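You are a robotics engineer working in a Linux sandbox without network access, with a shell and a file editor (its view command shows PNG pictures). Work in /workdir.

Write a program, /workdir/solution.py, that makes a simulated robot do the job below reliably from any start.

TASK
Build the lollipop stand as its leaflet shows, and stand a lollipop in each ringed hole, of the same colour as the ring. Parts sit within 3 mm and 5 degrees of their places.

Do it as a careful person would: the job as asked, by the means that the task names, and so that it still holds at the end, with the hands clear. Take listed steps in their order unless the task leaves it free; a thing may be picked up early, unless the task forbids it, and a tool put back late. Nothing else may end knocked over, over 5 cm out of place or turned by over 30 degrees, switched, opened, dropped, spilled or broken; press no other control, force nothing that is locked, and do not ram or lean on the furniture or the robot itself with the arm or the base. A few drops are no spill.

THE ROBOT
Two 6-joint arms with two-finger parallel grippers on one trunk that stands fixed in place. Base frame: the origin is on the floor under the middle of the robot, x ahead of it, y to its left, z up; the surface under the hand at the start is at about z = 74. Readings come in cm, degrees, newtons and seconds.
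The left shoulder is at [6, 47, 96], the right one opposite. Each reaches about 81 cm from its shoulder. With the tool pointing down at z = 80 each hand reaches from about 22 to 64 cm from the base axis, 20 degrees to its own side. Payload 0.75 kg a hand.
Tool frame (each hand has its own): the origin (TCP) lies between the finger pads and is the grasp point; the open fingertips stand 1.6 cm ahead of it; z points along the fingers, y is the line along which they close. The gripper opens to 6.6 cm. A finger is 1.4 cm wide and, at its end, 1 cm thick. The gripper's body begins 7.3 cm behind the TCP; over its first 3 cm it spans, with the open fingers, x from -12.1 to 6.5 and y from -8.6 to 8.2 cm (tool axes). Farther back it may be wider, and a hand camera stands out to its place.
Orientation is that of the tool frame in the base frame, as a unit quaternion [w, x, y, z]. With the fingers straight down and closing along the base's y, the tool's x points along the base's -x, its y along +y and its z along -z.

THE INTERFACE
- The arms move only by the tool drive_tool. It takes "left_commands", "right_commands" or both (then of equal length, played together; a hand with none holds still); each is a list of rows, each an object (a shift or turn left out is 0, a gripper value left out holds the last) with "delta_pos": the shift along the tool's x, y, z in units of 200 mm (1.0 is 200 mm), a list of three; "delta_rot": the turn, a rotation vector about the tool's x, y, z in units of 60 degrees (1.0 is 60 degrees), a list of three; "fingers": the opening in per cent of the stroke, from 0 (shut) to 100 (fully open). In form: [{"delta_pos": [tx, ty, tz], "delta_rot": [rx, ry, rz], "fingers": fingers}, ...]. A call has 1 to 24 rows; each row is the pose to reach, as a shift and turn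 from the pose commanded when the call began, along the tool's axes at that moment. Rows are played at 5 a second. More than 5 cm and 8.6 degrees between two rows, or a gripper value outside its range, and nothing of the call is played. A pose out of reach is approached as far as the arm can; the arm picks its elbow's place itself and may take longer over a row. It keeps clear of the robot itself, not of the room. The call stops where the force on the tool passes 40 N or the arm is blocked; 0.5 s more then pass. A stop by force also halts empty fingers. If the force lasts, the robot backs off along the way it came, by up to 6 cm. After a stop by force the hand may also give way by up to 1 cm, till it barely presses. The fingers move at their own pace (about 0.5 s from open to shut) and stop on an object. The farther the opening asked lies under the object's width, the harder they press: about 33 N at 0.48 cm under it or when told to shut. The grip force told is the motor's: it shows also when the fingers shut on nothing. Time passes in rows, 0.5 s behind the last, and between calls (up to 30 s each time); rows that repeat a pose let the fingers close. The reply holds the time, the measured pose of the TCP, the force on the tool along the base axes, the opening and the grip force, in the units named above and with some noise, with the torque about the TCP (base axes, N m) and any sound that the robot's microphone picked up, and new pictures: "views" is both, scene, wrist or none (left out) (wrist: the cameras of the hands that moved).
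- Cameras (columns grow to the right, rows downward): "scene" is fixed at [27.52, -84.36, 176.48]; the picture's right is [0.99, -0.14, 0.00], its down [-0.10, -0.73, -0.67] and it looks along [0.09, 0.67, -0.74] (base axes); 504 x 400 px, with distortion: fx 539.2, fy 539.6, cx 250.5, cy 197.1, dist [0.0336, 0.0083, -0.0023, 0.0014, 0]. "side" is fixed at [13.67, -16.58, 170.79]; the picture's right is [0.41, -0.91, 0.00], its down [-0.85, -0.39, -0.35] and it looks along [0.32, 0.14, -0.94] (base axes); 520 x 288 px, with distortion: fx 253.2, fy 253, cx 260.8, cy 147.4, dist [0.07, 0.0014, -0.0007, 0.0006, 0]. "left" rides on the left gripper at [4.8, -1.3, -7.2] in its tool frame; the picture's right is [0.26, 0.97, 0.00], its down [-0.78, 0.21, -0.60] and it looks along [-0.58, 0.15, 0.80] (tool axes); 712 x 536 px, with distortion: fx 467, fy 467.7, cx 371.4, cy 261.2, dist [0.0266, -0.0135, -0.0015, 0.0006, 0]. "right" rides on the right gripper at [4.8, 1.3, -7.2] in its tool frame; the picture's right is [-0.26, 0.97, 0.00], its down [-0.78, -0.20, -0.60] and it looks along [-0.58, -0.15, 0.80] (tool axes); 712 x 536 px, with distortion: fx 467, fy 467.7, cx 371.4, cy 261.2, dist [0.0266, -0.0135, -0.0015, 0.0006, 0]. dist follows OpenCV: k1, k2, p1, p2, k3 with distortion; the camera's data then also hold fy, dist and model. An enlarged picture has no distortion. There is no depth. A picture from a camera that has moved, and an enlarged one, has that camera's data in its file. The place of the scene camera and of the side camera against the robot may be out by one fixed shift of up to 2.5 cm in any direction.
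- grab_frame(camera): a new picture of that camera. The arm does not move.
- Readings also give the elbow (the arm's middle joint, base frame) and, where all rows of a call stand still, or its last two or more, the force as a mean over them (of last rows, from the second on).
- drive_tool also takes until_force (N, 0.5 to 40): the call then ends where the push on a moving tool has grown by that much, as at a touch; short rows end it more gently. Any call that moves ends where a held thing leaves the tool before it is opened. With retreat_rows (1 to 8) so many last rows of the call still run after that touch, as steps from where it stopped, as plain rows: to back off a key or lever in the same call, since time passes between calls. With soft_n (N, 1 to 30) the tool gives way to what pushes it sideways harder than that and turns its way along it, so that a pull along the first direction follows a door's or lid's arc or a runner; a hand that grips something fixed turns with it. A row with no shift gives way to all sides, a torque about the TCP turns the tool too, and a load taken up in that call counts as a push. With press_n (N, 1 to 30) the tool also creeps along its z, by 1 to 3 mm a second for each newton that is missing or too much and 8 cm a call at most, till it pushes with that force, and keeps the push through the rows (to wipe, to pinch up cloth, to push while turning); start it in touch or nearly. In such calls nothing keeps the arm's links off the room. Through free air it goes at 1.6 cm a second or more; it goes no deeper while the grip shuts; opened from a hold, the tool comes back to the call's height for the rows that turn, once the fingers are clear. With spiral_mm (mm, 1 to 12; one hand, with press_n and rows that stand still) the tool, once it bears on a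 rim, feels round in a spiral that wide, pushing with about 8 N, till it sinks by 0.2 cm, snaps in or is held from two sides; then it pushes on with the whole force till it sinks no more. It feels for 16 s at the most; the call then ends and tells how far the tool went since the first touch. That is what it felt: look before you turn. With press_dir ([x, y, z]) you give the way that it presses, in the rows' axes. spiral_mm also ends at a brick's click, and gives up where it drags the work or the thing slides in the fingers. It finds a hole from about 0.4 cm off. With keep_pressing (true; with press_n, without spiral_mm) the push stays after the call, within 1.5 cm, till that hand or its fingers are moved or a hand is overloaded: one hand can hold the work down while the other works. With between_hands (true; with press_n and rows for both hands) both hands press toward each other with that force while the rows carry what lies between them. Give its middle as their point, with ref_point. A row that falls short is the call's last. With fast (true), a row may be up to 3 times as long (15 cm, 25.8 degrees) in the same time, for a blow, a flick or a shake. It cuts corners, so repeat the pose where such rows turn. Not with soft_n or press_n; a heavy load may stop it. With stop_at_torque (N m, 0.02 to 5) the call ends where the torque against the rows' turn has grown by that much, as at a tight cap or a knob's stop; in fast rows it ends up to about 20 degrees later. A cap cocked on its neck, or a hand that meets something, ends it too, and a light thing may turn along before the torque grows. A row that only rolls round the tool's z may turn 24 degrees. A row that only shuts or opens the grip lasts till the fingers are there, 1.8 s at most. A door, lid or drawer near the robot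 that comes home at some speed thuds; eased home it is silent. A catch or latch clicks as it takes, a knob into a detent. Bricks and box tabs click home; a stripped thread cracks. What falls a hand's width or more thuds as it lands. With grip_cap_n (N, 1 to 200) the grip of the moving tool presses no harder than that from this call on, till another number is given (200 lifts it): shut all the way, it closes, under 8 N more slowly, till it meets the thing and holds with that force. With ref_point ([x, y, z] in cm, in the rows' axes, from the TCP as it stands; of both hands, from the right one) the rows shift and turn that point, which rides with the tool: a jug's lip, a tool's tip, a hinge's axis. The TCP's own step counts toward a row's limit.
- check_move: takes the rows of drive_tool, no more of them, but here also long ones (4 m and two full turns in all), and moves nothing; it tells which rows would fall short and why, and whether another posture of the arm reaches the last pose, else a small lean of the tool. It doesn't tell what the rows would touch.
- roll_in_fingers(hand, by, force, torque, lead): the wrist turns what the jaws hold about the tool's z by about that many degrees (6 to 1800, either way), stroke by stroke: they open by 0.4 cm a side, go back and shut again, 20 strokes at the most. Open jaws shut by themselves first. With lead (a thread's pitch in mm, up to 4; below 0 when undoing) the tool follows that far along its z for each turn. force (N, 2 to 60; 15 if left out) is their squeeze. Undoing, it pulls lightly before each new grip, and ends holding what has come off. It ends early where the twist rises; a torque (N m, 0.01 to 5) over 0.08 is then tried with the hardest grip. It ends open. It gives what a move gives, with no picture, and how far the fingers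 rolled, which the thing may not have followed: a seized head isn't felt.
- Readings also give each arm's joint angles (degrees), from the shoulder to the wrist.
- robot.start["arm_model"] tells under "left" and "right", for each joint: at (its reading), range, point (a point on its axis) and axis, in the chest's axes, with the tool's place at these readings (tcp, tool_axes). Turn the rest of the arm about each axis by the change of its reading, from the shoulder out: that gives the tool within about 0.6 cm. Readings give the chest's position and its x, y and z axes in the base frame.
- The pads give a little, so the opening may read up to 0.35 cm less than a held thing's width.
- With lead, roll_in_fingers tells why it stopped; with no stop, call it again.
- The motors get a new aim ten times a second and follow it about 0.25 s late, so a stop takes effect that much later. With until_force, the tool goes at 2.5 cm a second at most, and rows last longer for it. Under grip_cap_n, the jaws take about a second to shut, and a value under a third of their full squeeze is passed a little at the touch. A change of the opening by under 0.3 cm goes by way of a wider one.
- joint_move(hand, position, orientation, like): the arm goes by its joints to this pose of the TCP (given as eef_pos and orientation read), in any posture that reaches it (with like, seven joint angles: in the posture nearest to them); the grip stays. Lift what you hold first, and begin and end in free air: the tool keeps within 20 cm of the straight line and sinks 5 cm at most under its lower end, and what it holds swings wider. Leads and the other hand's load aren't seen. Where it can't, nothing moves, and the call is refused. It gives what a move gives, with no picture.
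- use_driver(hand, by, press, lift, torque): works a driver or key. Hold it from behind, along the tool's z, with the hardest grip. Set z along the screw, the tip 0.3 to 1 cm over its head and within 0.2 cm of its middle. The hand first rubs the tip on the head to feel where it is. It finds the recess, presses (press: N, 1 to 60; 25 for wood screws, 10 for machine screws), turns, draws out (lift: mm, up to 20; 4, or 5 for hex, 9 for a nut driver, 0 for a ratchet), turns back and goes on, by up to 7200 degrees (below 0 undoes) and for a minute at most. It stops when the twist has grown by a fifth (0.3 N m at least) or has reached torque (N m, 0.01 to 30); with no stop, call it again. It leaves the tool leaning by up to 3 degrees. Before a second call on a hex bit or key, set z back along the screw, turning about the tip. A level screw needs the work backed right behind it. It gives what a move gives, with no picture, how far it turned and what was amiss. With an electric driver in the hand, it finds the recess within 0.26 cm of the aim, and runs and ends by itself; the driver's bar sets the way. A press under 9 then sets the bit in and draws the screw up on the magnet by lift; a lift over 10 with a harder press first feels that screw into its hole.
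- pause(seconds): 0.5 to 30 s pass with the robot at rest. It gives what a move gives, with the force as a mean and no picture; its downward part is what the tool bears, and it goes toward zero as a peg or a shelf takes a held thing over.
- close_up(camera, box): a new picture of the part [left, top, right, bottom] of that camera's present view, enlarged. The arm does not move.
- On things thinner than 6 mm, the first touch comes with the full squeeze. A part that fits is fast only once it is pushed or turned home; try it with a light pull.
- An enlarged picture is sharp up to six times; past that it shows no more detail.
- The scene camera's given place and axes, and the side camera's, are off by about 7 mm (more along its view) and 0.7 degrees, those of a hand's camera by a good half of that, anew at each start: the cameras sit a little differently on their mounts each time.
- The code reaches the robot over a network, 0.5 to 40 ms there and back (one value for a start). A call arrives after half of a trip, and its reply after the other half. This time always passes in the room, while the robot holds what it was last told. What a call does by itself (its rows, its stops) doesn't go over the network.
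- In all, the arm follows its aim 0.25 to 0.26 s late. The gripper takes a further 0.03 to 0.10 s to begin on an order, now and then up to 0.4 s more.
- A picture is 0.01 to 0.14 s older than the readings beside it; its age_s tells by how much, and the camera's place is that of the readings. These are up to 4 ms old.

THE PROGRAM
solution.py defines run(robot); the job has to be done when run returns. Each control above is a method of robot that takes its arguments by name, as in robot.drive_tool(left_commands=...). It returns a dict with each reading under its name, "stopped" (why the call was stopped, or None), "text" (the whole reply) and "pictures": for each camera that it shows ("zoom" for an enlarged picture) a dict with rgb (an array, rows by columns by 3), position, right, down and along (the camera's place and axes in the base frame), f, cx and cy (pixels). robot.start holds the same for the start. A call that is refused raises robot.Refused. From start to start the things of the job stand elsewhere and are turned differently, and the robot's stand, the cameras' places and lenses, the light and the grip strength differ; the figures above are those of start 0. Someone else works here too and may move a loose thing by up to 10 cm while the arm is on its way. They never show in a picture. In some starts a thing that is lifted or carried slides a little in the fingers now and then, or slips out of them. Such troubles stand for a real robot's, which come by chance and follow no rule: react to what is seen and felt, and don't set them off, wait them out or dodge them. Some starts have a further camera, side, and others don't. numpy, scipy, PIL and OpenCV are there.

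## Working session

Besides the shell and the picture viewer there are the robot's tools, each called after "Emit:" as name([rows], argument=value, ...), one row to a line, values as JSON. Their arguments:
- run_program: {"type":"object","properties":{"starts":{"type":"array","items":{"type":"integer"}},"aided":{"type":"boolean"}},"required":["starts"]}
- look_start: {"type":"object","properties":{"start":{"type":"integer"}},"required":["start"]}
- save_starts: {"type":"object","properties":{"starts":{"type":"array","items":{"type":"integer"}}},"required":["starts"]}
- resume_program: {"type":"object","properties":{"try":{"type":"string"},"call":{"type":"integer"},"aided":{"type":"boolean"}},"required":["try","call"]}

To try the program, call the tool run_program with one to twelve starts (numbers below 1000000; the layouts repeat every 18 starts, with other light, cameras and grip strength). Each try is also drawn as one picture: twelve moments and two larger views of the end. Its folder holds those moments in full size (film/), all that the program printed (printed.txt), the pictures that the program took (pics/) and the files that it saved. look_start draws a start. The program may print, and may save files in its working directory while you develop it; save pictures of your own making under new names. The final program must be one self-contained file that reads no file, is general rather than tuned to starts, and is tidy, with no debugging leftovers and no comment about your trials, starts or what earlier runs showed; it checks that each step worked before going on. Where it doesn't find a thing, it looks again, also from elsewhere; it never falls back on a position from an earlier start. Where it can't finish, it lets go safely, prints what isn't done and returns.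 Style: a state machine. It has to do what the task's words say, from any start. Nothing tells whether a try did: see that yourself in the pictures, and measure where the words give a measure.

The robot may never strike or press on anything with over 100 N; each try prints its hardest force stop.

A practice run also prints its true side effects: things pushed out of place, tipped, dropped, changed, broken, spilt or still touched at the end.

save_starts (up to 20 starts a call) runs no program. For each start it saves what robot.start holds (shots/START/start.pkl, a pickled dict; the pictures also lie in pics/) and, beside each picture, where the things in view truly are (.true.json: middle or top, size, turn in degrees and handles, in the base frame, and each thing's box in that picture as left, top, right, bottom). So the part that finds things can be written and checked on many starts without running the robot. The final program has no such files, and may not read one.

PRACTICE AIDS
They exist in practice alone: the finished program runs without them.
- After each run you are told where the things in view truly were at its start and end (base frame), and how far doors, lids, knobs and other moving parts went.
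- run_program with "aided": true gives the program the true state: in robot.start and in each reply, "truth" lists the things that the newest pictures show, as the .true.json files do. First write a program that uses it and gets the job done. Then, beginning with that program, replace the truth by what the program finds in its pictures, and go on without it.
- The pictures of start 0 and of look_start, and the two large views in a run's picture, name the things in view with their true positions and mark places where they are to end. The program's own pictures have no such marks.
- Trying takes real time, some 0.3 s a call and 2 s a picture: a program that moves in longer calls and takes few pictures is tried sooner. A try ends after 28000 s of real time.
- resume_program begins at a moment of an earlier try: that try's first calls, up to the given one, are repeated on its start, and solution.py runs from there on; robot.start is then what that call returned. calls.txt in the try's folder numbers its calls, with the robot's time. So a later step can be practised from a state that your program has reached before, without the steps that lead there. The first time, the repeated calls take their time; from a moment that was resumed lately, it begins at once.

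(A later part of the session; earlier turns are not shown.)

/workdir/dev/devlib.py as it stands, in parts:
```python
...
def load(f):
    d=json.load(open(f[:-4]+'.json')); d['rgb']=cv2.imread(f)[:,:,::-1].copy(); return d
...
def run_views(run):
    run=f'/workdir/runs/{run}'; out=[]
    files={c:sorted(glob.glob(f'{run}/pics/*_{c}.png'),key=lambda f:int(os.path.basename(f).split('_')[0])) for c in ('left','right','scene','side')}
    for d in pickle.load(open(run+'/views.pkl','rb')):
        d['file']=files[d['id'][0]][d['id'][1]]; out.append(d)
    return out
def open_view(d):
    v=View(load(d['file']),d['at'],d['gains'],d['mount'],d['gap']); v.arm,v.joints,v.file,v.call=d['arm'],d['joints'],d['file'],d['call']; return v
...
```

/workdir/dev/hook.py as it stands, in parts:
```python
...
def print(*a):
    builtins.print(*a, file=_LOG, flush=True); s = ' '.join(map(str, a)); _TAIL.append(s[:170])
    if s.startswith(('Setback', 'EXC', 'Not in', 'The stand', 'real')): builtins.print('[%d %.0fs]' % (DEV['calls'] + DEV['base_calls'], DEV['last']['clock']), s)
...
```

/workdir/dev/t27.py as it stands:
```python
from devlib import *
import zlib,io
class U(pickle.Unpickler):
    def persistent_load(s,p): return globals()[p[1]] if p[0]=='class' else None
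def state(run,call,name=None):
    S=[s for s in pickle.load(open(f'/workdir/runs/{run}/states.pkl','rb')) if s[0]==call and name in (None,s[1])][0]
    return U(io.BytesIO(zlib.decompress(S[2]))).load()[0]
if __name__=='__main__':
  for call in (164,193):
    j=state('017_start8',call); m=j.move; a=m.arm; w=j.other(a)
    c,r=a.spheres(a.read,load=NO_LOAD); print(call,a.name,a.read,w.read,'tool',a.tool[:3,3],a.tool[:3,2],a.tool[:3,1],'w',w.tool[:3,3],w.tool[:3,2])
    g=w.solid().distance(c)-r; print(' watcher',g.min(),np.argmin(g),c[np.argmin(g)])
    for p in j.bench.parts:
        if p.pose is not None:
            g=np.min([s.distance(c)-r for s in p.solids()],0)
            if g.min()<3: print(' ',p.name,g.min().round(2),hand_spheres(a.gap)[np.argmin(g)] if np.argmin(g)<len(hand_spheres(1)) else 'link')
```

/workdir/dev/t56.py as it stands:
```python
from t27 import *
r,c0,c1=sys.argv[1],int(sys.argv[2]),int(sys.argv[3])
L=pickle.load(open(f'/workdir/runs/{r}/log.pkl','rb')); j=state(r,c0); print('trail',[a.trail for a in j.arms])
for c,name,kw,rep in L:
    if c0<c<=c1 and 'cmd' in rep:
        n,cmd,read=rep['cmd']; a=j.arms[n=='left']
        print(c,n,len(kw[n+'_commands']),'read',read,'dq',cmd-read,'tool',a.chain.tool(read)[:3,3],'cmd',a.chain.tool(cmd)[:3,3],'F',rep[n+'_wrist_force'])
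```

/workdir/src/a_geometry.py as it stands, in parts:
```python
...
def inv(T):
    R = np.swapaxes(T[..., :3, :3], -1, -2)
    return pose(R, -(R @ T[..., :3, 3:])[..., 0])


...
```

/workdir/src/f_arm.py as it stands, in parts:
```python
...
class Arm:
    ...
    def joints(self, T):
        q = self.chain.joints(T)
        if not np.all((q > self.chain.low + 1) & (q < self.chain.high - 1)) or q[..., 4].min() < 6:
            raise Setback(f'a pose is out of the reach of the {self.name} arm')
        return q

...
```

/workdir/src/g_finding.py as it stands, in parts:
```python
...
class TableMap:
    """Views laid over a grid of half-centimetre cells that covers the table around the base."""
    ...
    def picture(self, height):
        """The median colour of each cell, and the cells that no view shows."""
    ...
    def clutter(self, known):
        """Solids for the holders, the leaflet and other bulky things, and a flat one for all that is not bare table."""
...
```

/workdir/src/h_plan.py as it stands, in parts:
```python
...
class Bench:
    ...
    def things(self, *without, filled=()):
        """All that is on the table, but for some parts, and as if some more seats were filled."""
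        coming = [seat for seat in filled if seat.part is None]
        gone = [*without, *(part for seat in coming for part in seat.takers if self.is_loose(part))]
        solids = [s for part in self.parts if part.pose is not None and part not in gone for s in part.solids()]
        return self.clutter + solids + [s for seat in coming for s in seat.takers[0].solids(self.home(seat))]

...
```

```bash
cd /workdir/dev; python3 t56.py 029_start101 82 106; echo; python3 t56.py 029_start103 46 60; python3 - <<'E'
from t27 import *
for r,c in (('029_start101',88),('029_start101',96),('029_start101',104)):
    j=state(r,c,'lay_down'); m=j.move; T=m.goal@inv(m.held); print(r,c,'goal tool',T[:3,3],T[:3,2],T[:3,1],'q',m.arm.chain.joints(T))
E
```

```text
trail [array([[-0.02,  0.31,  0.  ,  0.1 ,  0.35, -0.15],
       [ 0.  ,  0.  , -0.07,  0.12, -0.01, -0.37]]), array([[ 0.  ,  0.4 , -0.38,  0.03,  0.09, -0.03],
       [-0.08,  0.  , -0.2 , -0.03,  0.47,  0.09]])]
83 right 8 read [  38.53   51.95   68.87  -20.55   41.2  -135.1 ] dq [-0.44  1.01 -0.83  0.45  0.17 -0.48] tool [ 55.44 -14.16  76.15] cmd [ 55.69 -14.44  75.53] F [-4.3, -2.0, 1.8]
84 right 8 read [  38.25   52.17   68.45  -20.04   41.77 -135.35] dq [-0.32  0.93 -0.6   0.01 -0.02  0.  ] tool [ 55.53 -14.37  76.07] cmd [ 55.73 -14.63  75.44] F [-3.4, -2.3, 1.8]
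85 right 2 read [  38.24   52.29   68.23  -20.03   41.88 -135.28] dq [-0.31  0.81 -0.37 -0.01 -0.13 -0.06] tool [ 55.58 -14.35  76.06] cmd [ 55.73 -14.63  75.44] F [-4.2, -2.4, 0.6]
86 right 5 read [  38.32   48.39   68.09  -18.45   46.55 -137.12] dq [-0.07 -0.77 -0.36  0.01 -0.12 -0.53] tool [ 55.28 -14.45  79.66] cmd [ 55.67 -14.23  80.68] F [0.4, 0.4, -2.4]
88 right 24 read [-2.75 39.23 87.85 20.5  65.64 45.29] dq [-0.21  1.    0.05  0.15  0.1  -0.27] tool [ 49.77 -42.78  79.19] cmd [ 49.45 -42.87  78.44] F [0.2, 0.0, 1.4]
89 right 8 read [-2.97 41.4  87.13 21.09 65.25 45.09] dq [-0.33  2.67  0.07  0.15 -2.17 -1.4 ] tool [ 49.77 -42.78  77.81] cmd [ 49.58 -43.09  75.55] F [-12.1, -0.3, 26.0]
90 right 2 read [-3.01 41.08 87.13 21.21 65.38 45.01] dq [ 0.04  0.31 -0.   -0.12 -0.13  0.09] tool [ 49.84 -42.77  78.07] cmd [ 49.77 -42.78  77.81] F [1.2, 0.0, 4.9]
91 right 4 read [-2.98 38.02 86.6  20.44 69.39 46.85] dq [-0.03 -0.83 -0.23 -0.01 -0.16  0.1 ] tool [ 49.66 -42.79  80.9 ] cmd [ 50.06 -42.85  81.59] F [0.1, 0.3, -2.9]
92 left 13 read [-41.07  15.58  62.02 -10.53  91.18  47.03] dq [-0.21  0.78 -0.91 -0.35  0.54 -0.2 ] tool [ 38.67  13.34 110.6 ] cmd [ 38.63  12.99 110.47] F [-2.3, 2.9, -3.1]
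93 left 18 read [-80.6   15.99  64.87  51.82  80.78 109.96] dq [-0.34  0.15  0.37  0.26 -0.05  0.35] tool [ 28.93   1.45 116.53] cmd [ 28.72   1.31 116.25] F [0.8, -0.9, -0.3]
95 left 20 read [  7.71 -24.84 119.73   0.28  60.15 109.85] dq [ 0.46 -0.62  0.58 -0.28 -0.15  0.11] tool [ 36.73  51.13 105.27] cmd [ 36.45  51.25 105.24] F [1.8, -1.1, 0.3]
96 right 4 read [-6.02 47.27 78.7  26.89 79.59 35.92] dq [-0.36  0.83 -0.4  -0.02 -0.17 -0.32] tool [ 49.46 -42.74  78.59] cmd [ 49.52 -43.03  78.06] F [-2.9, 0.4, 1.5]
97 right 8 read [-6.21 48.58 76.86 27.63 79.78 35.64] dq [-0.5   3.4   0.29 -0.44 -2.54 -1.37] tool [ 50.17 -42.74  78.28] cmd [ 49.62 -43.26  75.15] F [-13.9, 1.3, 31.4]
98 right 2 read [-6.23 48.39 76.8  27.84 80.09 35.66] dq [ 0.02  0.19  0.06 -0.2  -0.31 -0.02] tool [ 50.2  -42.69  78.52] cmd [ 50.17 -42.74  78.28] F [1.2, 0.7, 4.7]
99 right 4 read [-6.24 45.12 76.91 27.47 83.16 37.31] dq [-0.   -0.59 -0.13  0.1   0.24  0.43] tool [ 50.06 -42.73  81.4 ] cmd [ 50.21 -42.72  81.94] F [3.5, 0.1, -2.0]
100 left 13 read [-40.98  15.55  62.12 -10.67  91.37  47.25] dq [-0.32  0.99 -1.27 -0.21  0.43 -0.47] tool [ 38.62  13.42 110.56] cmd [ 38.68  12.93 110.47] F [-2.5, 3.6, -2.5]
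101 left 19 read [-80.47  16.18  64.55  51.83  80.96 110.24] dq [-0.42  0.13  0.45  0.24 -0.22  0.15] tool [ 29.05   1.46 116.55] cmd [ 28.77   1.25 116.25] F [-0.2, -2.1, 1.2]
103 left 20 read [  7.77 -24.99 119.92   0.28  59.91 110.33] dq [ 0.4  -0.47  0.39 -0.28  0.09 -0.08] tool [ 36.71  51.16 105.26] cmd [ 36.45  51.25 105.24] F [2.1, -0.1, 1.3]
104 right 15 read [ 10.94  34.21 105.46   3.55  74.3    1.62] dq [ 0.22  0.77  0.08  0.   -0.17 -0.55] tool [ 35.03 -40.15  78.46] cmd [ 34.77 -40.08  78.02] F [0.4, -0.3, 0.8]
105 right 8 read [ 11.09  38.39 104.92   3.7   71.73   0.76] dq [-0.26  1.05 -0.47  0.05 -0.68 -0.12] tool [ 34.75 -40.09  75.84] cmd [ 34.92 -40.18  75.21] F [-3.6, -0.9, 8.0]
106 right 2 read [ 11.34  38.47 104.82   3.97  71.73   0.85] dq [-0.51  0.96 -0.36 -0.21 -0.68 -0.2 ] tool [ 34.75 -39.87  75.81] cmd [ 34.92 -40.18  75.21] F [-3.7, 1.5, 8.1]

trail [array([[0., 0., 0., 0., 0., 0.],
       [0., 0., 0., 0., 0., 0.]]), array([[ 0.32,  0.46,  0.  ,  0.  ,  0.1 ,  0.05],
       [ 0.  ,  0.  , -0.18,  0.11,  0.13,  0.  ]])]
47 left 15 read [-46.45  37.99  86.32  41.97  28.42 -59.75] dq [-0.02  0.65  0.36 -0.28 -0.42  0.47] tool [51.49 10.21 83.34] cmd [51.21 10.3  82.48] F [0.4, -0.4, 1.7]
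48 left 7 read [-44.37  46.28  70.16  22.84  32.17 -36.79] dq [ 0.43  0.65  0.36 -0.19 -0.12  0.16] tool [54.94  6.66 82.92] cmd [54.98  7.21 81.98] F [-0.7, 1.2, 0.7]
49 left 8 read [-42.97  56.65  59.37  21.28  33.07 -34.5 ] dq [ 0.46  1.   -0.23 -0.03  0.08  0.35] tool [57.68  6.09 78.08] cmd [57.84  6.65 77.08] F [-4.9, 4.0, 4.1]
50 left 8 read [-42.88  56.56  59.68  21.73  32.71 -34.68] dq [ 0.31  1.11 -0.23 -0.41  0.18  0.42] tool [57.76  6.22 78.06] cmd [57.72  6.66 76.89] F [-3.9, 3.4, 4.3]
51 left 8 read [-43.08  56.5   59.81  21.17  32.47 -34.4 ] dq [ 0.39  1.27 -0.27 -0.08  0.41  0.16] tool [57.55  5.94 78.07] cmd [57.55  6.57 76.72] F [-6.3, 4.4, 6.7]
52 left 10 read [-44.64  58.61  55.43  22.46  35.47 -36.78] dq [-0.81  1.23 -0.1  -0.04  0.35 -0.4 ] tool [57.3   4.43 78.08] cmd [56.38  4.04 76.67] F [-3.1, 4.5, 5.0]
53 left 5 read [-44.67  55.03  55.28  20.6   39.72 -34.64] dq [ 0.06 -0.9  -0.33 -0.1   0.09  0.49] tool [57.09  4.53 81.51] cmd [57.37  4.33 82.75] F [0.9, -2.1, -2.2]
54 left 5 read [-49.37  47.16  71.33  40.95  40.56 -66.54] dq [-0.39 -0.98  0.41  0.12  0.1  -0.25] tool [52.8   7.36 81.75] cmd [52.55  7.07 82.54] F [3.2, -3.4, -1.4]
55 left 3 read [-49.44  47.13  70.91  40.82  42.02 -67.28] dq [-0.11 -0.2  -0.58  0.37  0.1  -0.71] tool [52.75  7.6  81.92] cmd [52.97  7.3  82.52] F [-0.2, 0.6, -1.8]
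56 left 6 read [-50.14  55.18  57.92  40.08  46.12 -66.45] dq [-0.26  0.86 -0.38  0.03 -0.25 -0.17] tool [54.79  4.92 80.76] cmd [54.6   4.67 80.06] F [-1.6, 3.4, 1.4]
57 left 8 read [-48.85  64.55  45.42  39.34  46.47 -63.03] dq [ 0.95  2.68 -0.23 -1.28  0.33  0.55] tool [57.69  3.78 77.92] cmd [57.57  5.2  74.77] F [-4.3, 1.7, 14.7]
58 left 2 read [-48.83  64.57  45.39  39.5   46.36 -63.01] dq [-0.01 -0.02  0.02 -0.16  0.1  -0.02] tool [57.74  3.77 77.94] cmd [57.69  3.78 77.92] F [1.9, -3.8, 2.1]
59 left 2 read [-48.84  64.55  45.44  39.52  46.35 -63.04] dq [-0.01 -0.   -0.02 -0.17  0.12  0.01] tool [57.73  3.77 77.94] cmd [57.69  3.78 77.92] F [2.2, -2.6, 1.0]
60 left 5 read [-50.04  58.8   53.56  41.12  45.14 -66.  ] dq [-0.31 -1.01  0.32  0.09  0.22 -0.23] tool [55.87  3.98 79.66] cmd [55.72  3.68 80.6 ] F [3.4, -4.3, -2.1]
029_start101 88 goal tool [ 49.45 -42.87  75.94] [-0.21  0.35 -0.91] [ 0.87  0.5  -0.  ] q [-2.97 43.26 87.84 21.13 62.98 43.82]
029_start101 96 goal tool [ 49.52 -43.03  75.56] [-0.34  0.5  -0.79] [0.81 0.58 0.02] q [-6.37 51.18 77.77 27.07 77.17 34.4 ]
029_start101 104 goal tool [ 34.77 -40.08  75.52] [-0.59 -0.03 -0.8 ] [-0.1   0.99  0.03] q [ 11.16  38.65 105.08   3.62  70.93   0.81]
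```

```bash
cd /workdir/dev; ls ../runs/029_start101/pics | tr '\n' ' '; cat mont.py; grep -n "find_parts" -A1 ../runs/029_start101/log.txt | cut -c1-600; ls ../runs/029_start101
```

```text
000_left.json 000_left.png 000_right.json 000_right.png 000_scene.json 000_scene.png 000_side.json 000_side.png 004_right.json 004_right.png 007_right.json 007_right.png 008_right.json 008_right.png 010_right.json 010_right.png 011_right.json 011_right.png 015_right.json 015_right.png 016_right.json 016_right.png 018_right.json 018_right.png 019_right.json 019_right.png 021_right.json 021_right.png 022_right.json 022_right.png 023_right.json 023_right.png 025_right.json 025_right.png 026_right.json 026_right.png 027_right.json 027_right.png 030_left.json 030_left.png 032_left.json 032_left.png 033_left.json 033_left.png 035_left.json 035_left.png 037_left.json 037_left.png 038_left.json 038_left.png 040_left.json 040_left.png 041_left.json 041_left.png 043_left.json 043_left.png 044_left.json 044_left.png 045_left.json 045_left.png 047_left.json 047_left.png 048_left.json 048_left.png 051_right.json 051_right.png 052_right.json 052_right.png 067_left.json 067_left.png 068_left.json 068_left.png 069_left.json 069_left.png 082_right.json 082_right.png 083_right.json 083_right.png 095_left.json 095_left.png 097_left.json 097_left.png 107_right.json 107_right.png 109_right.json 109_right.png 120_left.json 120_left.png 122_left.json 122_left.png 123_right.json 123_right.png 130_left.json 130_left.png 131_left.json 131_left.png 132_right.json 132_right.png 141_right.json 141_right.png 142_right.json 142_right.png 146_right.json 146_right.png 148_right.json 148_right.png 150_left.json 150_left.png 153_left.json 153_left.png 160_left.json 160_left.png import sys, cv2, numpy as np
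def mont(fs, out, cols=3, w=520):
    ims=[]
    for f in fs:
        im=cv2.imread(f) if isinstance(f,str) else f
        h=int(w*0.76)
        s=min(w/im.shape[1],h/im.shape[0])
        im=cv2.resize(im,None,fx=s,fy=s,interpolation=cv2.INTER_AREA if s<1 else cv2.INTER_CUBIC)
        c=np.zeros((h,w,3),np.uint8); c[:im.shape[0],:im.shape[1]]=im[:h,:w]
        if isinstance(f,str): cv2.putText(c,f.split('/')[-1][:-4],(4,16),0,0.55,(0,255,255),1)
        ims.append(c)
    while len(ims)%cols: ims.append(np.zeros_like(ims[0]))
    cv2.imwrite(out,np.vstack([np.hstack(ims[i:i+cols]) for i in range(0,len(ims),cols)]))
if __name__=='__main__':
    mont(sys.argv[3:], '/workdir/v/m.png', int(sys.argv[1]), int(sys.argv[2]))
5:[34 90s] find_parts 
6-    shelf [ 35.  -14.2  75.8]; sign [ 56.4 -29.3  76.3]; post [ 47.2 -32.4  79.6]; post [ 47.4 -25.4  79.6]; pink [32.9 12.  75.4]; blue [71.6 19.9 75.4]; purple [48.  27.3 75.4]; orange [60.6 -4.8 75.3]; green [28.7 24.5 75.4]; yellow [39.2 20.2 75.4]; red [ 55.7 -14.5  75.4]; brown [43.1  9.7 81.8]
calls.txt
film
film.png
fits.pkl
log.pkl
log.txt
pics
printed.txt
solution.py
states.pkl
views.pkl
```

```bash
cd /workdir/dev; rm -f ../v/m.png; P=../runs/029_start101/pics; python3 mont.py 3 600 $P/000_scene.png $P/000_side.png $P/022_right.png $P/023_right.png $P/025_right.png $P/026_right.png $P/027_right.png $P/123_right.png $P/132_right.png
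```

```text
(no output)
```

View /workdir/v/m.png

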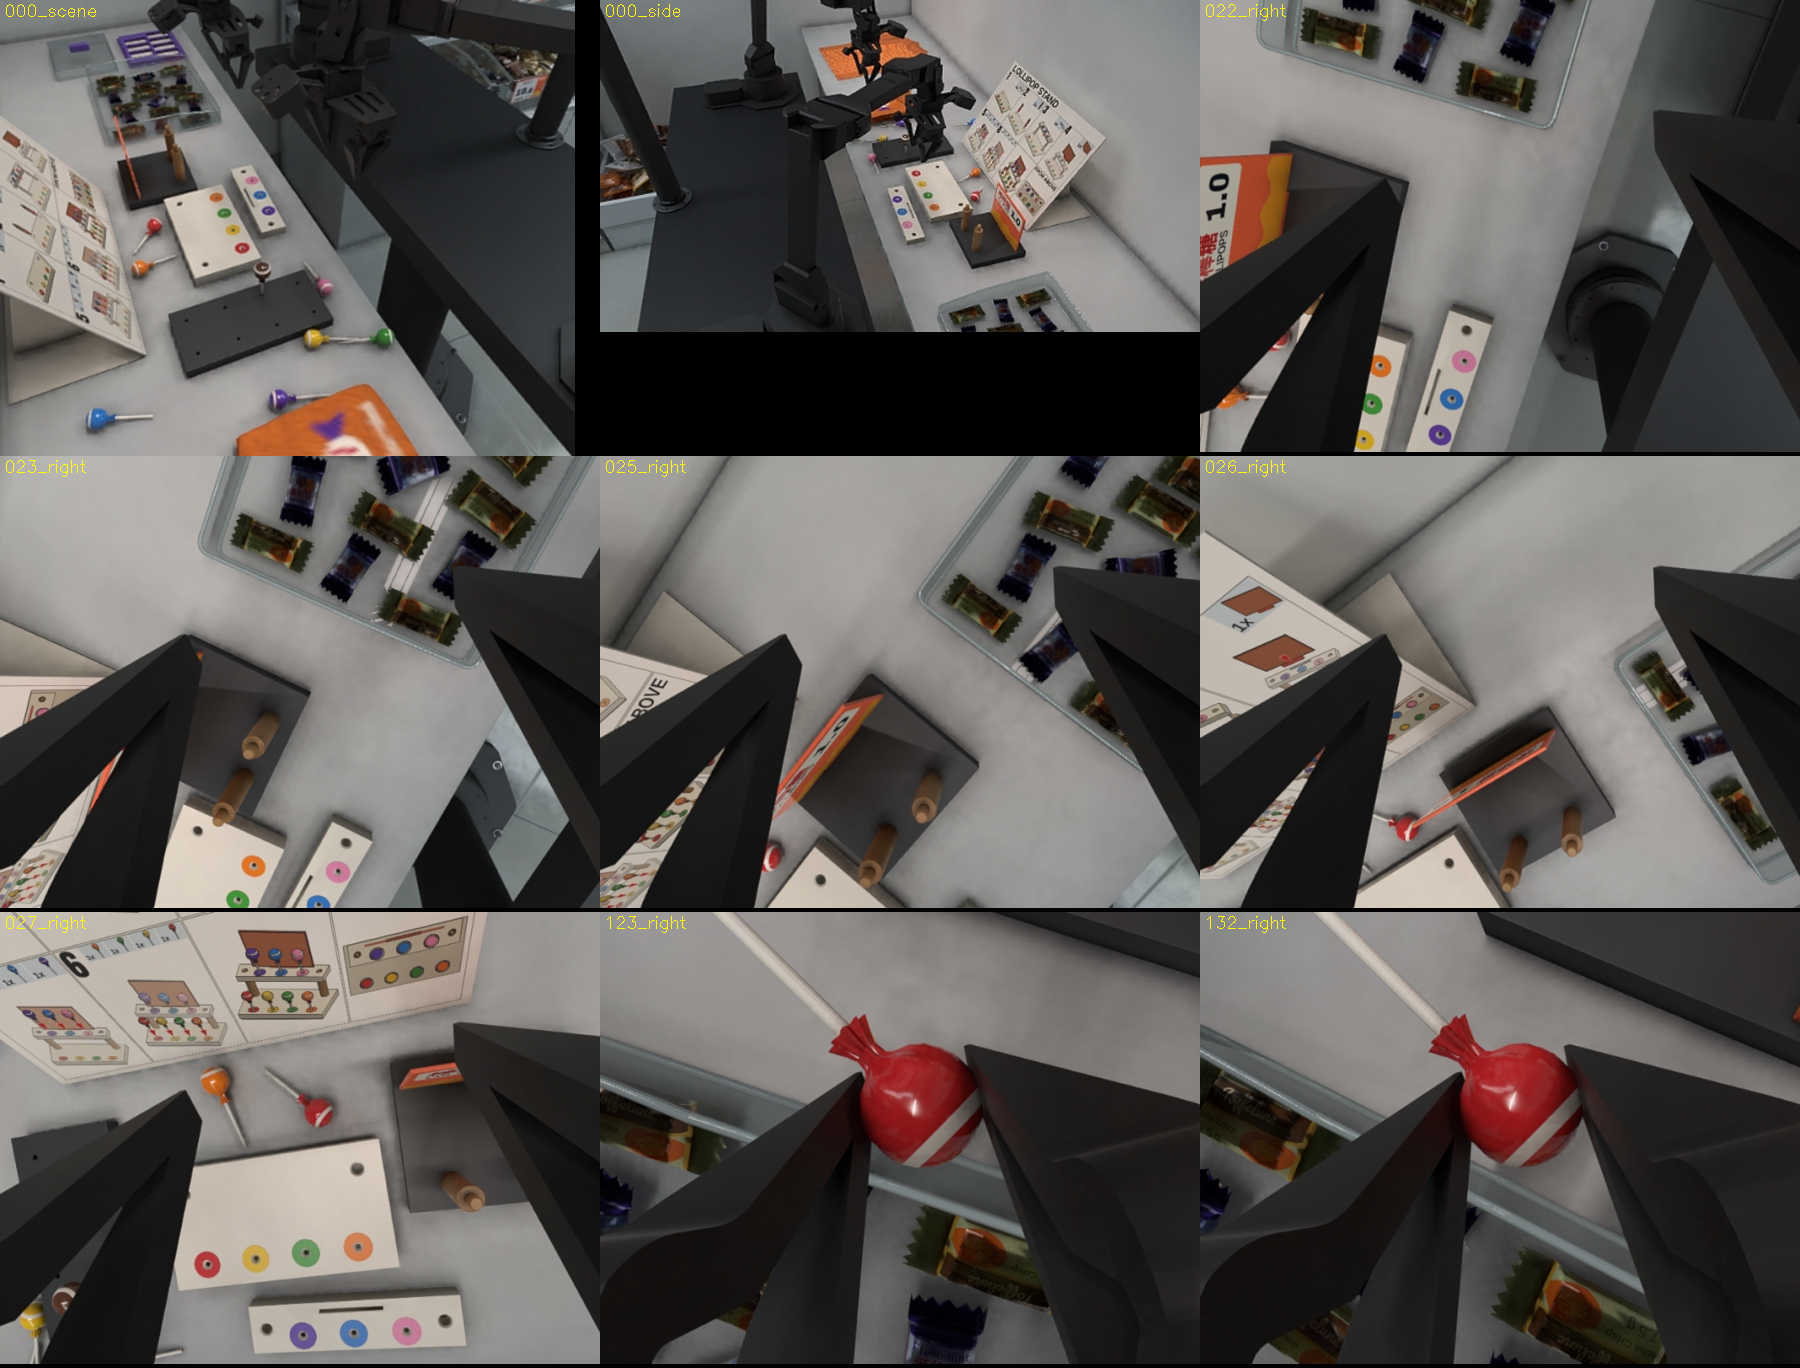

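```bash
cd /workdir; cat src/g_finding.py; cat src/c_solids.py
```

```text
# ---------------------------------------------------------------- finding things

LEAFLET_WIDTH, LEAFLET_LEAN = 42.0, 25.0
HOLDERS = (24.0, 11.2, 2.0), (15.0, 14.0, 2.0)


def patches(view, colour):
    """The convex outline, in pixels, of each patch of a colour."""
    contours = cv2.findContours(view.mask(colour), cv2.RETR_EXTERNAL, cv2.CHAIN_APPROX_SIMPLE)[0]
    return [2.0 * cv2.convexHull(c)[:, 0] for c in contours if cv2.contourArea(c) >= 12]


def find_board(board, view, level):
    """Finds a board by its rings, given the rough height of its top. The camera's pose may be well out."""
    spots = {}
    for colour in board.rings:
        circles = [cv2.minEnclosingCircle(view.on_level(outline, level)[:, :2].astype(np.float32))
                   for outline in patches(view, colour)]
        spots[colour] = [complex(*centre) for centre, radius in circles if 0.7 < radius / RING_RADIUS < 1.4]
    rings = {colour: complex(*xy) for colour, xy in board.rings.items()}
    guesses = {}
    for a, b in itertools.combinations(rings, 2):
        for p, q in itertools.product(spots[a], spots[b]):
            turn = (q - p) / (rings[b] - rings[a])
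            if 0.8 < abs(turn) < 1.25:
                origin = p - turn * rings[a]
                hits = tuple((c, s) for c in rings for s in spots[c] if abs(origin + turn * rings[c] - s) < 1)
                guesses[hits] = pose(rz(np.angle(turn, deg=True)), (origin.real, origin.imag, level))
    for hits in sorted(guesses, key=len, reverse=True)[:3]:
        points = [(*board.rings[colour], 0) for colour, _ in hits]
        pixels = view.project([(spot.real, spot.imag, level) for _, spot in hits])

        def misses(x):
            return np.r_[(view.project(apply(guesses[hits] @ from_twist(x), points)) - pixels).ravel(), x / 2]
        guess = guesses[hits] @ from_twist(least_squares(misses, np.zeros(6)).x)
        fit = fit_outline(board.outline, [view], guess, doubt(5, 2), (20, 12, 6, 3, 2), 1.2)
        if board.is_seen(fit):
            return fit
    return None


def showing(views, point, most=8):
    """The nearest views that have a point in plain view."""
    return sorted((view for view in views if view.shows(point[None])[0]),
                  key=lambda view: norm(view.at[:3, 3] - point))[:most]


class TableMap:
    """Views laid over a grid of half-centimetre cells that covers the table around the base."""

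    def __init__(self, base, views, xs=(-20, 28), ys=(-52, 56)):
        self.views, self.tints = views, {}
        self.frame = base @ shift(xs[0], ys[0], TABLE - base[2, 3])
        x, y = np.meshgrid(np.arange(0, xs[1] - xs[0], 0.5), np.arange(0, ys[1] - ys[0], 0.5))
        self.points = apply(self.frame, np.stack([x, y, 0 * x], -1))

    def place(self, cell, angle, height=0.0):
        return self.frame @ pose(rz(angle), (cell[0] / 2, cell[1] / 2, height))

    def covers(self, points, margin=0.0):
        xy = apply(inv(self.frame), points)[..., :2]
        return np.all((xy > margin) & (xy < np.array(self.points.shape[1::-1]) / 2 - margin), -1)

    def share_of(self, colour, heights):
        """For each cell, how far the views agree that the colour fills these heights above it."""
        total, count = 0, 0
        for height in heights:
            if height not in self.tints:
                colours, seen = map(np.array, zip(*(view.colours_at(self.points + height * UP) for view in self.views)))
                self.tints[height] = hue_saturation(colours[seen]), seen
            tints, seen = self.tints[height]
            alike = np.zeros(seen.shape, np.float32)
            alike[seen] = likeness(*tints, colour)
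            total, count = total + alike.sum(0), count + seen.sum(0)
        return np.float32(total / (count + 0.5 * len(heights)))

    def picture(self, height):
        """The median colour of each cell, and the cells that no view shows."""
        layers = []
        for view in self.views:
            colours, seen = view.colours_at(self.points + height * UP)
            seen &= angle_between(view.at[:3, 3] - self.points, UP) < 52
            layers.append(np.where(seen[..., None], colours, np.nan))
        layers = np.sort(layers, 0)
        picture = np.take_along_axis(layers, np.sum(np.isfinite(layers), 0)[None] // 2, 0)[0]
        return np.where(np.isnan(picture), np.nanmedian(picture, (0, 1)), picture), np.isnan(picture[..., 0])

    def matches(self, shares, length, width, rounding, count):
        """The best places (cell, angle) of an oblong with rounded corners whose shares exceed those around it."""
        half = math.ceil(math.hypot(length, width)) + 6
        offsets = np.stack(np.meshgrid(*[np.arange(-half, half + 1) / 2] * 2), -1)
        angles = np.arange(0, 180, min(40 / length, 5) if length > 2 * rounding else 180)
        responses = []
        for angle in angles:
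            beyond = np.abs(offsets @ rz(angle)[:2, :2]) - np.array([length, width]) / 2 + rounding
            outside = norm(np.maximum(beyond, 0)) - rounding
            inner, outer = outside <= 0, (outside > 0.7 * rounding) & (outside < 0.7 * rounding + 1.5)
            responses.append(cv2.filter2D(shares, -1, inner / inner.sum() - outer / outer.sum(),
                                          borderType=cv2.BORDER_CONSTANT))
        best, turns, found = np.max(responses, 0), np.argmax(responses, 0), []
        for _ in range(count):
            _, value, _, cell = cv2.minMaxLoc(best)
            if value > 0.15:
                found.append((cell, angles[turns[cell[::-1]]]))
            cv2.circle(best, cell, 6, 0, -1)
        return found

    def strokes(self, colour, heights, length, width, count):
        return self.matches(self.share_of(colour, heights), length, width, width / 2, count)

    def clutter(self, known):
        """Solids for the holders, the leaflet and other bulky things, and a flat one for all that is not bare table."""
        picture, unseen = self.picture(1.5)
        level, coloured = picture.mean(-1) / np.median(picture.mean(-1)), hue_saturation(picture)[1] > 0.28
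        darkness, holders = np.clip((0.8 - level) / 0.25, 0, 1 - 0.7 * coloured), []
        for size in HOLDERS:
            for cell, angle in self.matches(darkness, *size[:2], 0, 1):
                holders.append(Solid(self.place(cell, angle, size[2] / 2), np.array(size) / 2 + [0.1, 0.1, 0]))
                darkness[holders[-1].distance(self.points) < 1] = 0
        apart = clearance(self.points[..., None, :], 0, known) > 3
        bulky = Relief(self.frame, smoothed(smoothed((unseen | coloured) & apart, 1, 4), 9, 6), 4.5)
        marked = Relief(self.frame, (unseen | smoothed((level < 0.7) | coloured, 5, 1)) & apart, 0)
        return [*holders, bulky, self.leaflet()], marked

    def leaflet(self):
        """The leaning leaflet, found by the foot and sides of its creamy paper; else a wall across the back."""
        picture, _ = self.picture(0.2)
        warmth = np.float32((picture[..., 0] - picture[..., 2]) / picture.mean(-1))
        sideways, backward = (np.clip((np.roll(warmth, -2, k) - np.roll(warmth, 2, k)) / 0.04, -1, 1) for k in (0, 1))
        cells, first = round(LEAFLET_WIDTH), round(0.6 * warmth.shape[1])
        side = np.roll(cv2.blur(sideways, (12, 3)), -8, 1)
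        scores = cv2.blur(backward, (3, 2 * cells)) + 0.15 * (np.roll(side, cells, 0) - np.roll(side, -cells, 0))
        _, best, _, (column, row) = cv2.minMaxLoc(scores[:, first:-14])
        if best < 0.5:
            return block(self.place((first + 8, 0), 0), (0, 60), (-50, 150), (0, 27))
        foot, half = self.place((first + column - 1, row), 0), LEAFLET_WIDTH / 2 + 0.5
        return block(foot @ pose(ry(LEAFLET_LEAN)), (0, 30), (-half, half), (0, 31))


def disc(diameter):
    return cv2.getStructuringElement(cv2.MORPH_ELLIPSE, (round(2 * diameter) | 1,) * 2)


def smoothed(mask, hole, speck):
    """A table mask without the holes and the specks of up to these widths."""
    closed = cv2.morphologyEx(np.uint8(mask), cv2.MORPH_CLOSE, disc(hole))
    return cv2.morphologyEx(closed, cv2.MORPH_OPEN, disc(speck)) > 0


def find_sign(sign, table):
    """Finds the sign standing upright."""
    fits = []
    for cell, angle in table.strokes('print', (3.5, 5, 6.5, 11.8), 2 * sign.half_width, 1.2, 14):
        guess = table.place(cell, angle - 90, 2.3)
        views = showing(table.views, apply(guess, (0, 0, 7)), 8)
        if views:
            fits.append(fit_outline(sign.outline, views, guess, doubt((0.5, 2, 5), (0.7, 1, 0.3)), (20, 12, 8, 5, 3)))
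    fits = [fit for fit in fits if sign.is_seen(fit) and fit.share('top', 'side', 'foot') > 0.6]
    return max(fits, key=Fit.matched, default=NOT_FOUND)


def find_post(post, table, is_free):
    """Finds a post that stands in a hole or lies on the table."""
    guesses = [table.place(cell, 0, 2.2 + post.half) for cell, _ in table.strokes('wood', (4, 6, 8), 2, 2, 6)]
    guesses += [table.place(cell, angle, height) @ pose(ry(90))
                for height in (1, 3.3) for cell, angle in table.strokes('wood', (height,), 8, 2, 3)]
    fits = []
    for guess in guesses:
        views = showing(table.views, guess[:3, 3], 6)
        if views and is_free(guess[:3, 3]):
            turn = (1, 1, 0.01) if guess[2, 2] > 0.9 else (8, 3, 0.01)
            fits.append(fit_outline(post.outline, views, guess, doubt(turn, 0.7), (16, 10, 6, 4, 3)))
    return max(filter(post.is_seen, fits), key=Fit.share, default=NOT_FOUND)


def resting_stick(lollipop, views, head):
    """The likeliest direction of the stick of a lollipop at rest, and the evidence for it."""
    lowest = math.degrees(math.asin(min((head[2] - TABLE - lollipop.stick_radius) / lollipop.length, 1)))
    azimuth, dip = grid(np.arange(0, 360, 2.5), np.arange(lowest, -7, -3))
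    directions = (rz(azimuth) @ ry(dip))[..., 0]
    neck, stick = lollipop.stick_evidence(views, head, directions, 0.42)
    evidence = stick * (0.3 + neck) + 0.2 * (dip == lowest) + 0.3 * (dip == 90)
    return directions[np.argmax(evidence)], evidence.max()


def find_lollipop(lollipop, table, is_free):
    """Finds a lollipop at rest by its round head, at any height where one may lie or stand, and by its stick."""
    tried, best = [], (0, NOT_FOUND)
    for height in (1.35, 3.6, 8.1, 12.7, 17.4):
        for cell, _ in table.strokes(lollipop.colour, (height,), 2.4, 2.4, 8 if height < 10 else 3):
            guess = table.place(cell, 0, height)
            views = showing(table.views, guess[:3, 3], 6)
            if not views or not is_free(guess[:3, 3]):
                continue
            fit = fit_outline(lollipop.head_outline, views, guess, doubt(0.01, (0.7, 0.7, 1)), (16, 10, 6, 4, 3))
            head = fit.pose[:3, 3].copy()
            rise = head[2] - TABLE - lollipop.resting[2, 3]
            if not lollipop.is_seen(fit) or not is_free(head) or rise < -1 or any(norm(head - p) < 0.7 for p in tried):
                continue
            tried.append(fit.pose[:3, 3])
            head[2] -= rise * (rise < 0.6)
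            direction, evidence = resting_stick(lollipop, views, head)
            score = fit.share() * evidence * min(len(views), 3) ** 0.5 * (0.6 if height > 10 else 1)
            dev_print('      ?', lollipop.colour, head, direction, '%.2f %.2f' % (fit.share(), evidence), len(views))
            if evidence > 0.4 and score > best[0]:
                guess = pose(rz(heading(direction)) @ ry(-angle_between(direction, -UP)), head)
                spreads = ((3, 0.5, 0.01), (0.05, 0.3, 0.3)) if rise < 0.6 else ((2, 2, 0.01), 0.3)
                best = score, fit_outline(lollipop.outline, views, guess, doubt(*spreads), (4, 3, 2))
    return best[1]


def calibrate(arms, sightings, base):
    """Fits the arms' errors and the base's pose to its poses in the cameras; returns it and each view's misfit."""
    count = len(ERROR_SPREAD)
    groups = []
    for arm in arms:
        own = [(view, fit) for view, fit in sightings if view.arm == arm.name]
        spreads = [np.linalg.inv(fit.information) + np.diag([0.15] * 3 + [0.03] * 3) ** 2 for _, fit in own]
        groups.append((np.array([view.joints for view, _ in own]).reshape(-1, 6),
                       np.array([fit.pose for _, fit in own]).reshape(-1, 4, 4),
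                       np.array([np.linalg.inv(np.linalg.cholesky(s)) for s in spreads]).reshape(-1, 6, 6)))

    def placed(x):
        return base @ pose(rz(x[-1]), x[-4:-1])

    def misfits(x):
        rows = []
        for i, (arm, (q, seen, weights)) in enumerate(zip(arms, groups)):
            arm.calibrate(x[i * count:(i + 1) * count] * ERROR_SPREAD)
            if len(q):
                twists = to_twist(inv(arm.chain.tool(q) @ arm.camera @ seen) @ placed(x))
                rows.append((weights @ twists[..., None])[..., 0])
        return np.vstack(rows)

    def residuals(x):
        misses = misfits(x).ravel()
        return np.r_[misses / (1 + (misses / 3) ** 2) ** 0.25, x[:-4], (placed(x)[2, 3] - TABLE - Base.size[2]) / 0.3]

    x = least_squares(residuals, np.r_[np.concatenate([arm.errors / ERROR_SPREAD for arm in arms]), [0] * 4]).x
    return placed(x), np.sqrt(np.mean(misfits(x) ** 2, 1))


# ---------------------------------------------------------------- keeping clear

@dataclass
class Solid:
    """A box with rounded edges: all points within `radius` of the box of these half sizes."""
    frame: np.ndarray
    half: tuple
    radius: float = 0.0

    def distance(self, points):
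        return norm(np.maximum(np.abs(apply(inv(self.frame), points)) - self.half, 0)) - self.radius


@dataclass
class Cloud:
    """A solid made of spheres."""
    centres: np.ndarray
    radii: np.ndarray

    def distance(self, points):
        return np.min(cdist(points, self.centres) - self.radii, 1)


class Relief:
    """The marked half-centimetre cells of a level grid, raised to a height."""

    def __init__(self, frame, mask, height):
        self.frame, self.height = frame, height
        self.gaps = np.clip(cv2.distanceTransform(np.uint8(~mask), cv2.DIST_L2, 5) / 2 - 0.25, 0, 50)

    def distance(self, points):
        x, y, z = np.moveaxis(apply(inv(self.frame), points), -1, 0)
        row, column = (np.clip(np.rint(2 * v), 0, n - 1).astype(int) for v, n in zip((y, x), self.gaps.shape))
        return np.hypot(self.gaps[row, column], np.maximum(z - self.height, 0))


def block(frame, xs, ys, zs, radius=0.0):
    low, high = np.array([xs, ys, zs], float).T
    return Solid(frame @ pose(p=(low + high) / 2), (high - low) / 2, radius)


def clearance(centres, radii, solids):
    """The least gap between sets of spheres (..., n, 3) and the solids."""
    points = centres.reshape(-1, 3)
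    gaps = np.full(len(points), 50.0)
    for solid in solids:
        gaps = np.minimum(gaps, solid.distance(points))
    return np.min(gaps.reshape(centres.shape[:-1]) - radii, -1)


def is_in_sight(eyes, points, solids):
    """For each eye and point, whether the line of sight is free of the solids."""
    ways = unit(eyes[:, None] - points)[:, :, None]
    distances = np.geomspace(0.7, 18, 16)
    return clearance(points[:, None] + ways * distances[:, None], 0.08 * distances, solids) > 0


def hand_spheres(gap):
    """Spheres (x, y, z, radius) that fill a gripper in its tool frame."""
    finger = ((1.1, 0.25, 0.5), (0.3, 0.6, 0.55), (-0.7, 0.8, 0.7), (-1.9, 1.05, 0.9), (-3.3, 1.35, 1.15),
              (-5.0, 1.75, 1.35), (-6.6, 1.75, 1.35))
    pairs = list(itertools.product((-1, 1), repeat=2))
    spheres = [(sx * x, sy * (gap / 2 + r), z, r) for z, x, r in finger for sx, sy in pairs]
    spheres += [(sx * 1.5, sy * y, -8.8, 2.7) for y in (1.2, 3.6, 5.4, 7.0) for sx, sy in pairs]
    spheres += [(x, y, z, 2.9) for x, z in ((-10.3, -10.6), (-8.0, -11.5), (-5.5, -12.0)) for y in (-1.3, 1.3)]
    spheres += [(x, y, z, 1.6) for x, z in ((5.8, -8.2), (4.2, -9.0)) for y in (-1.4, 1.4)]
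    spheres += [(-1.2, 0, -13, 4.6), (0, 0, -17, 4), (0, 0, -21, 4)]
    return np.array(spheres)
```

```bash
cd /workdir/dev; cat > t60.py <<'E'
from t27 import *
def table_of(run):
    S=pickle.load(open(f'/workdir/runs/{run}/states.pkl','rb')); c=[s[0] for s in S if s[1]=='choose'][0]
    j=state(run,c,'choose'); V=[open_view(d) for d in run_views(run) if 0<d['call']<=c]
    return j,TableMap(j.base.pose,V),V
def show(t,layers):
    pic,un=t.picture(1.5); im=np.clip(pic/np.median(pic)*170,0,255).astype(np.uint8)[:,:,::-1].copy(); im[un]=(90,0,90)
    im=cv2.resize(im,None,fx=4,fy=4,interpolation=cv2.INTER_NEAREST)
    for m,c in layers:
        cs=cv2.findContours(cv2.resize(np.uint8(m),None,fx=4,fy=4,interpolation=cv2.INTER_NEAREST),cv2.RETR_LIST,cv2.CHAIN_APPROX_NONE)[0]; cv2.drawContours(im,cs,-1,c,1)
    return im.transpose(1,0,2)[::-1,::-1].copy()
if __name__=='__main__':
    ims=[]
    for run in sys.argv[1:]:
        j,t,V=table_of(run); b=j.bench; b.clutter=[]; cl,marked=t.clutter(b.things())
        ims.append(show(t,[(marked.gaps<=0,(0,255,0)),(cl[-2].gaps<=0,(0,0,255))])); cv2.putText(ims[-1],run,(4,16),0,0.55,(0,255,255),1)
    while len(ims)%2: ims.append(ims[0]*0)
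    cv2.imwrite('/workdir/v/m.png',np.vstack([np.hstack(ims[i:i+2]) for i in range(0,len(ims),2)]))
E
rm -f ../v/m.png; time python3 t60.py 029_start10{0,1,2,3,4,5,6,7}
```

```text
real	0m8.818s
user	0m8.474s
sys	0m0.432s
```

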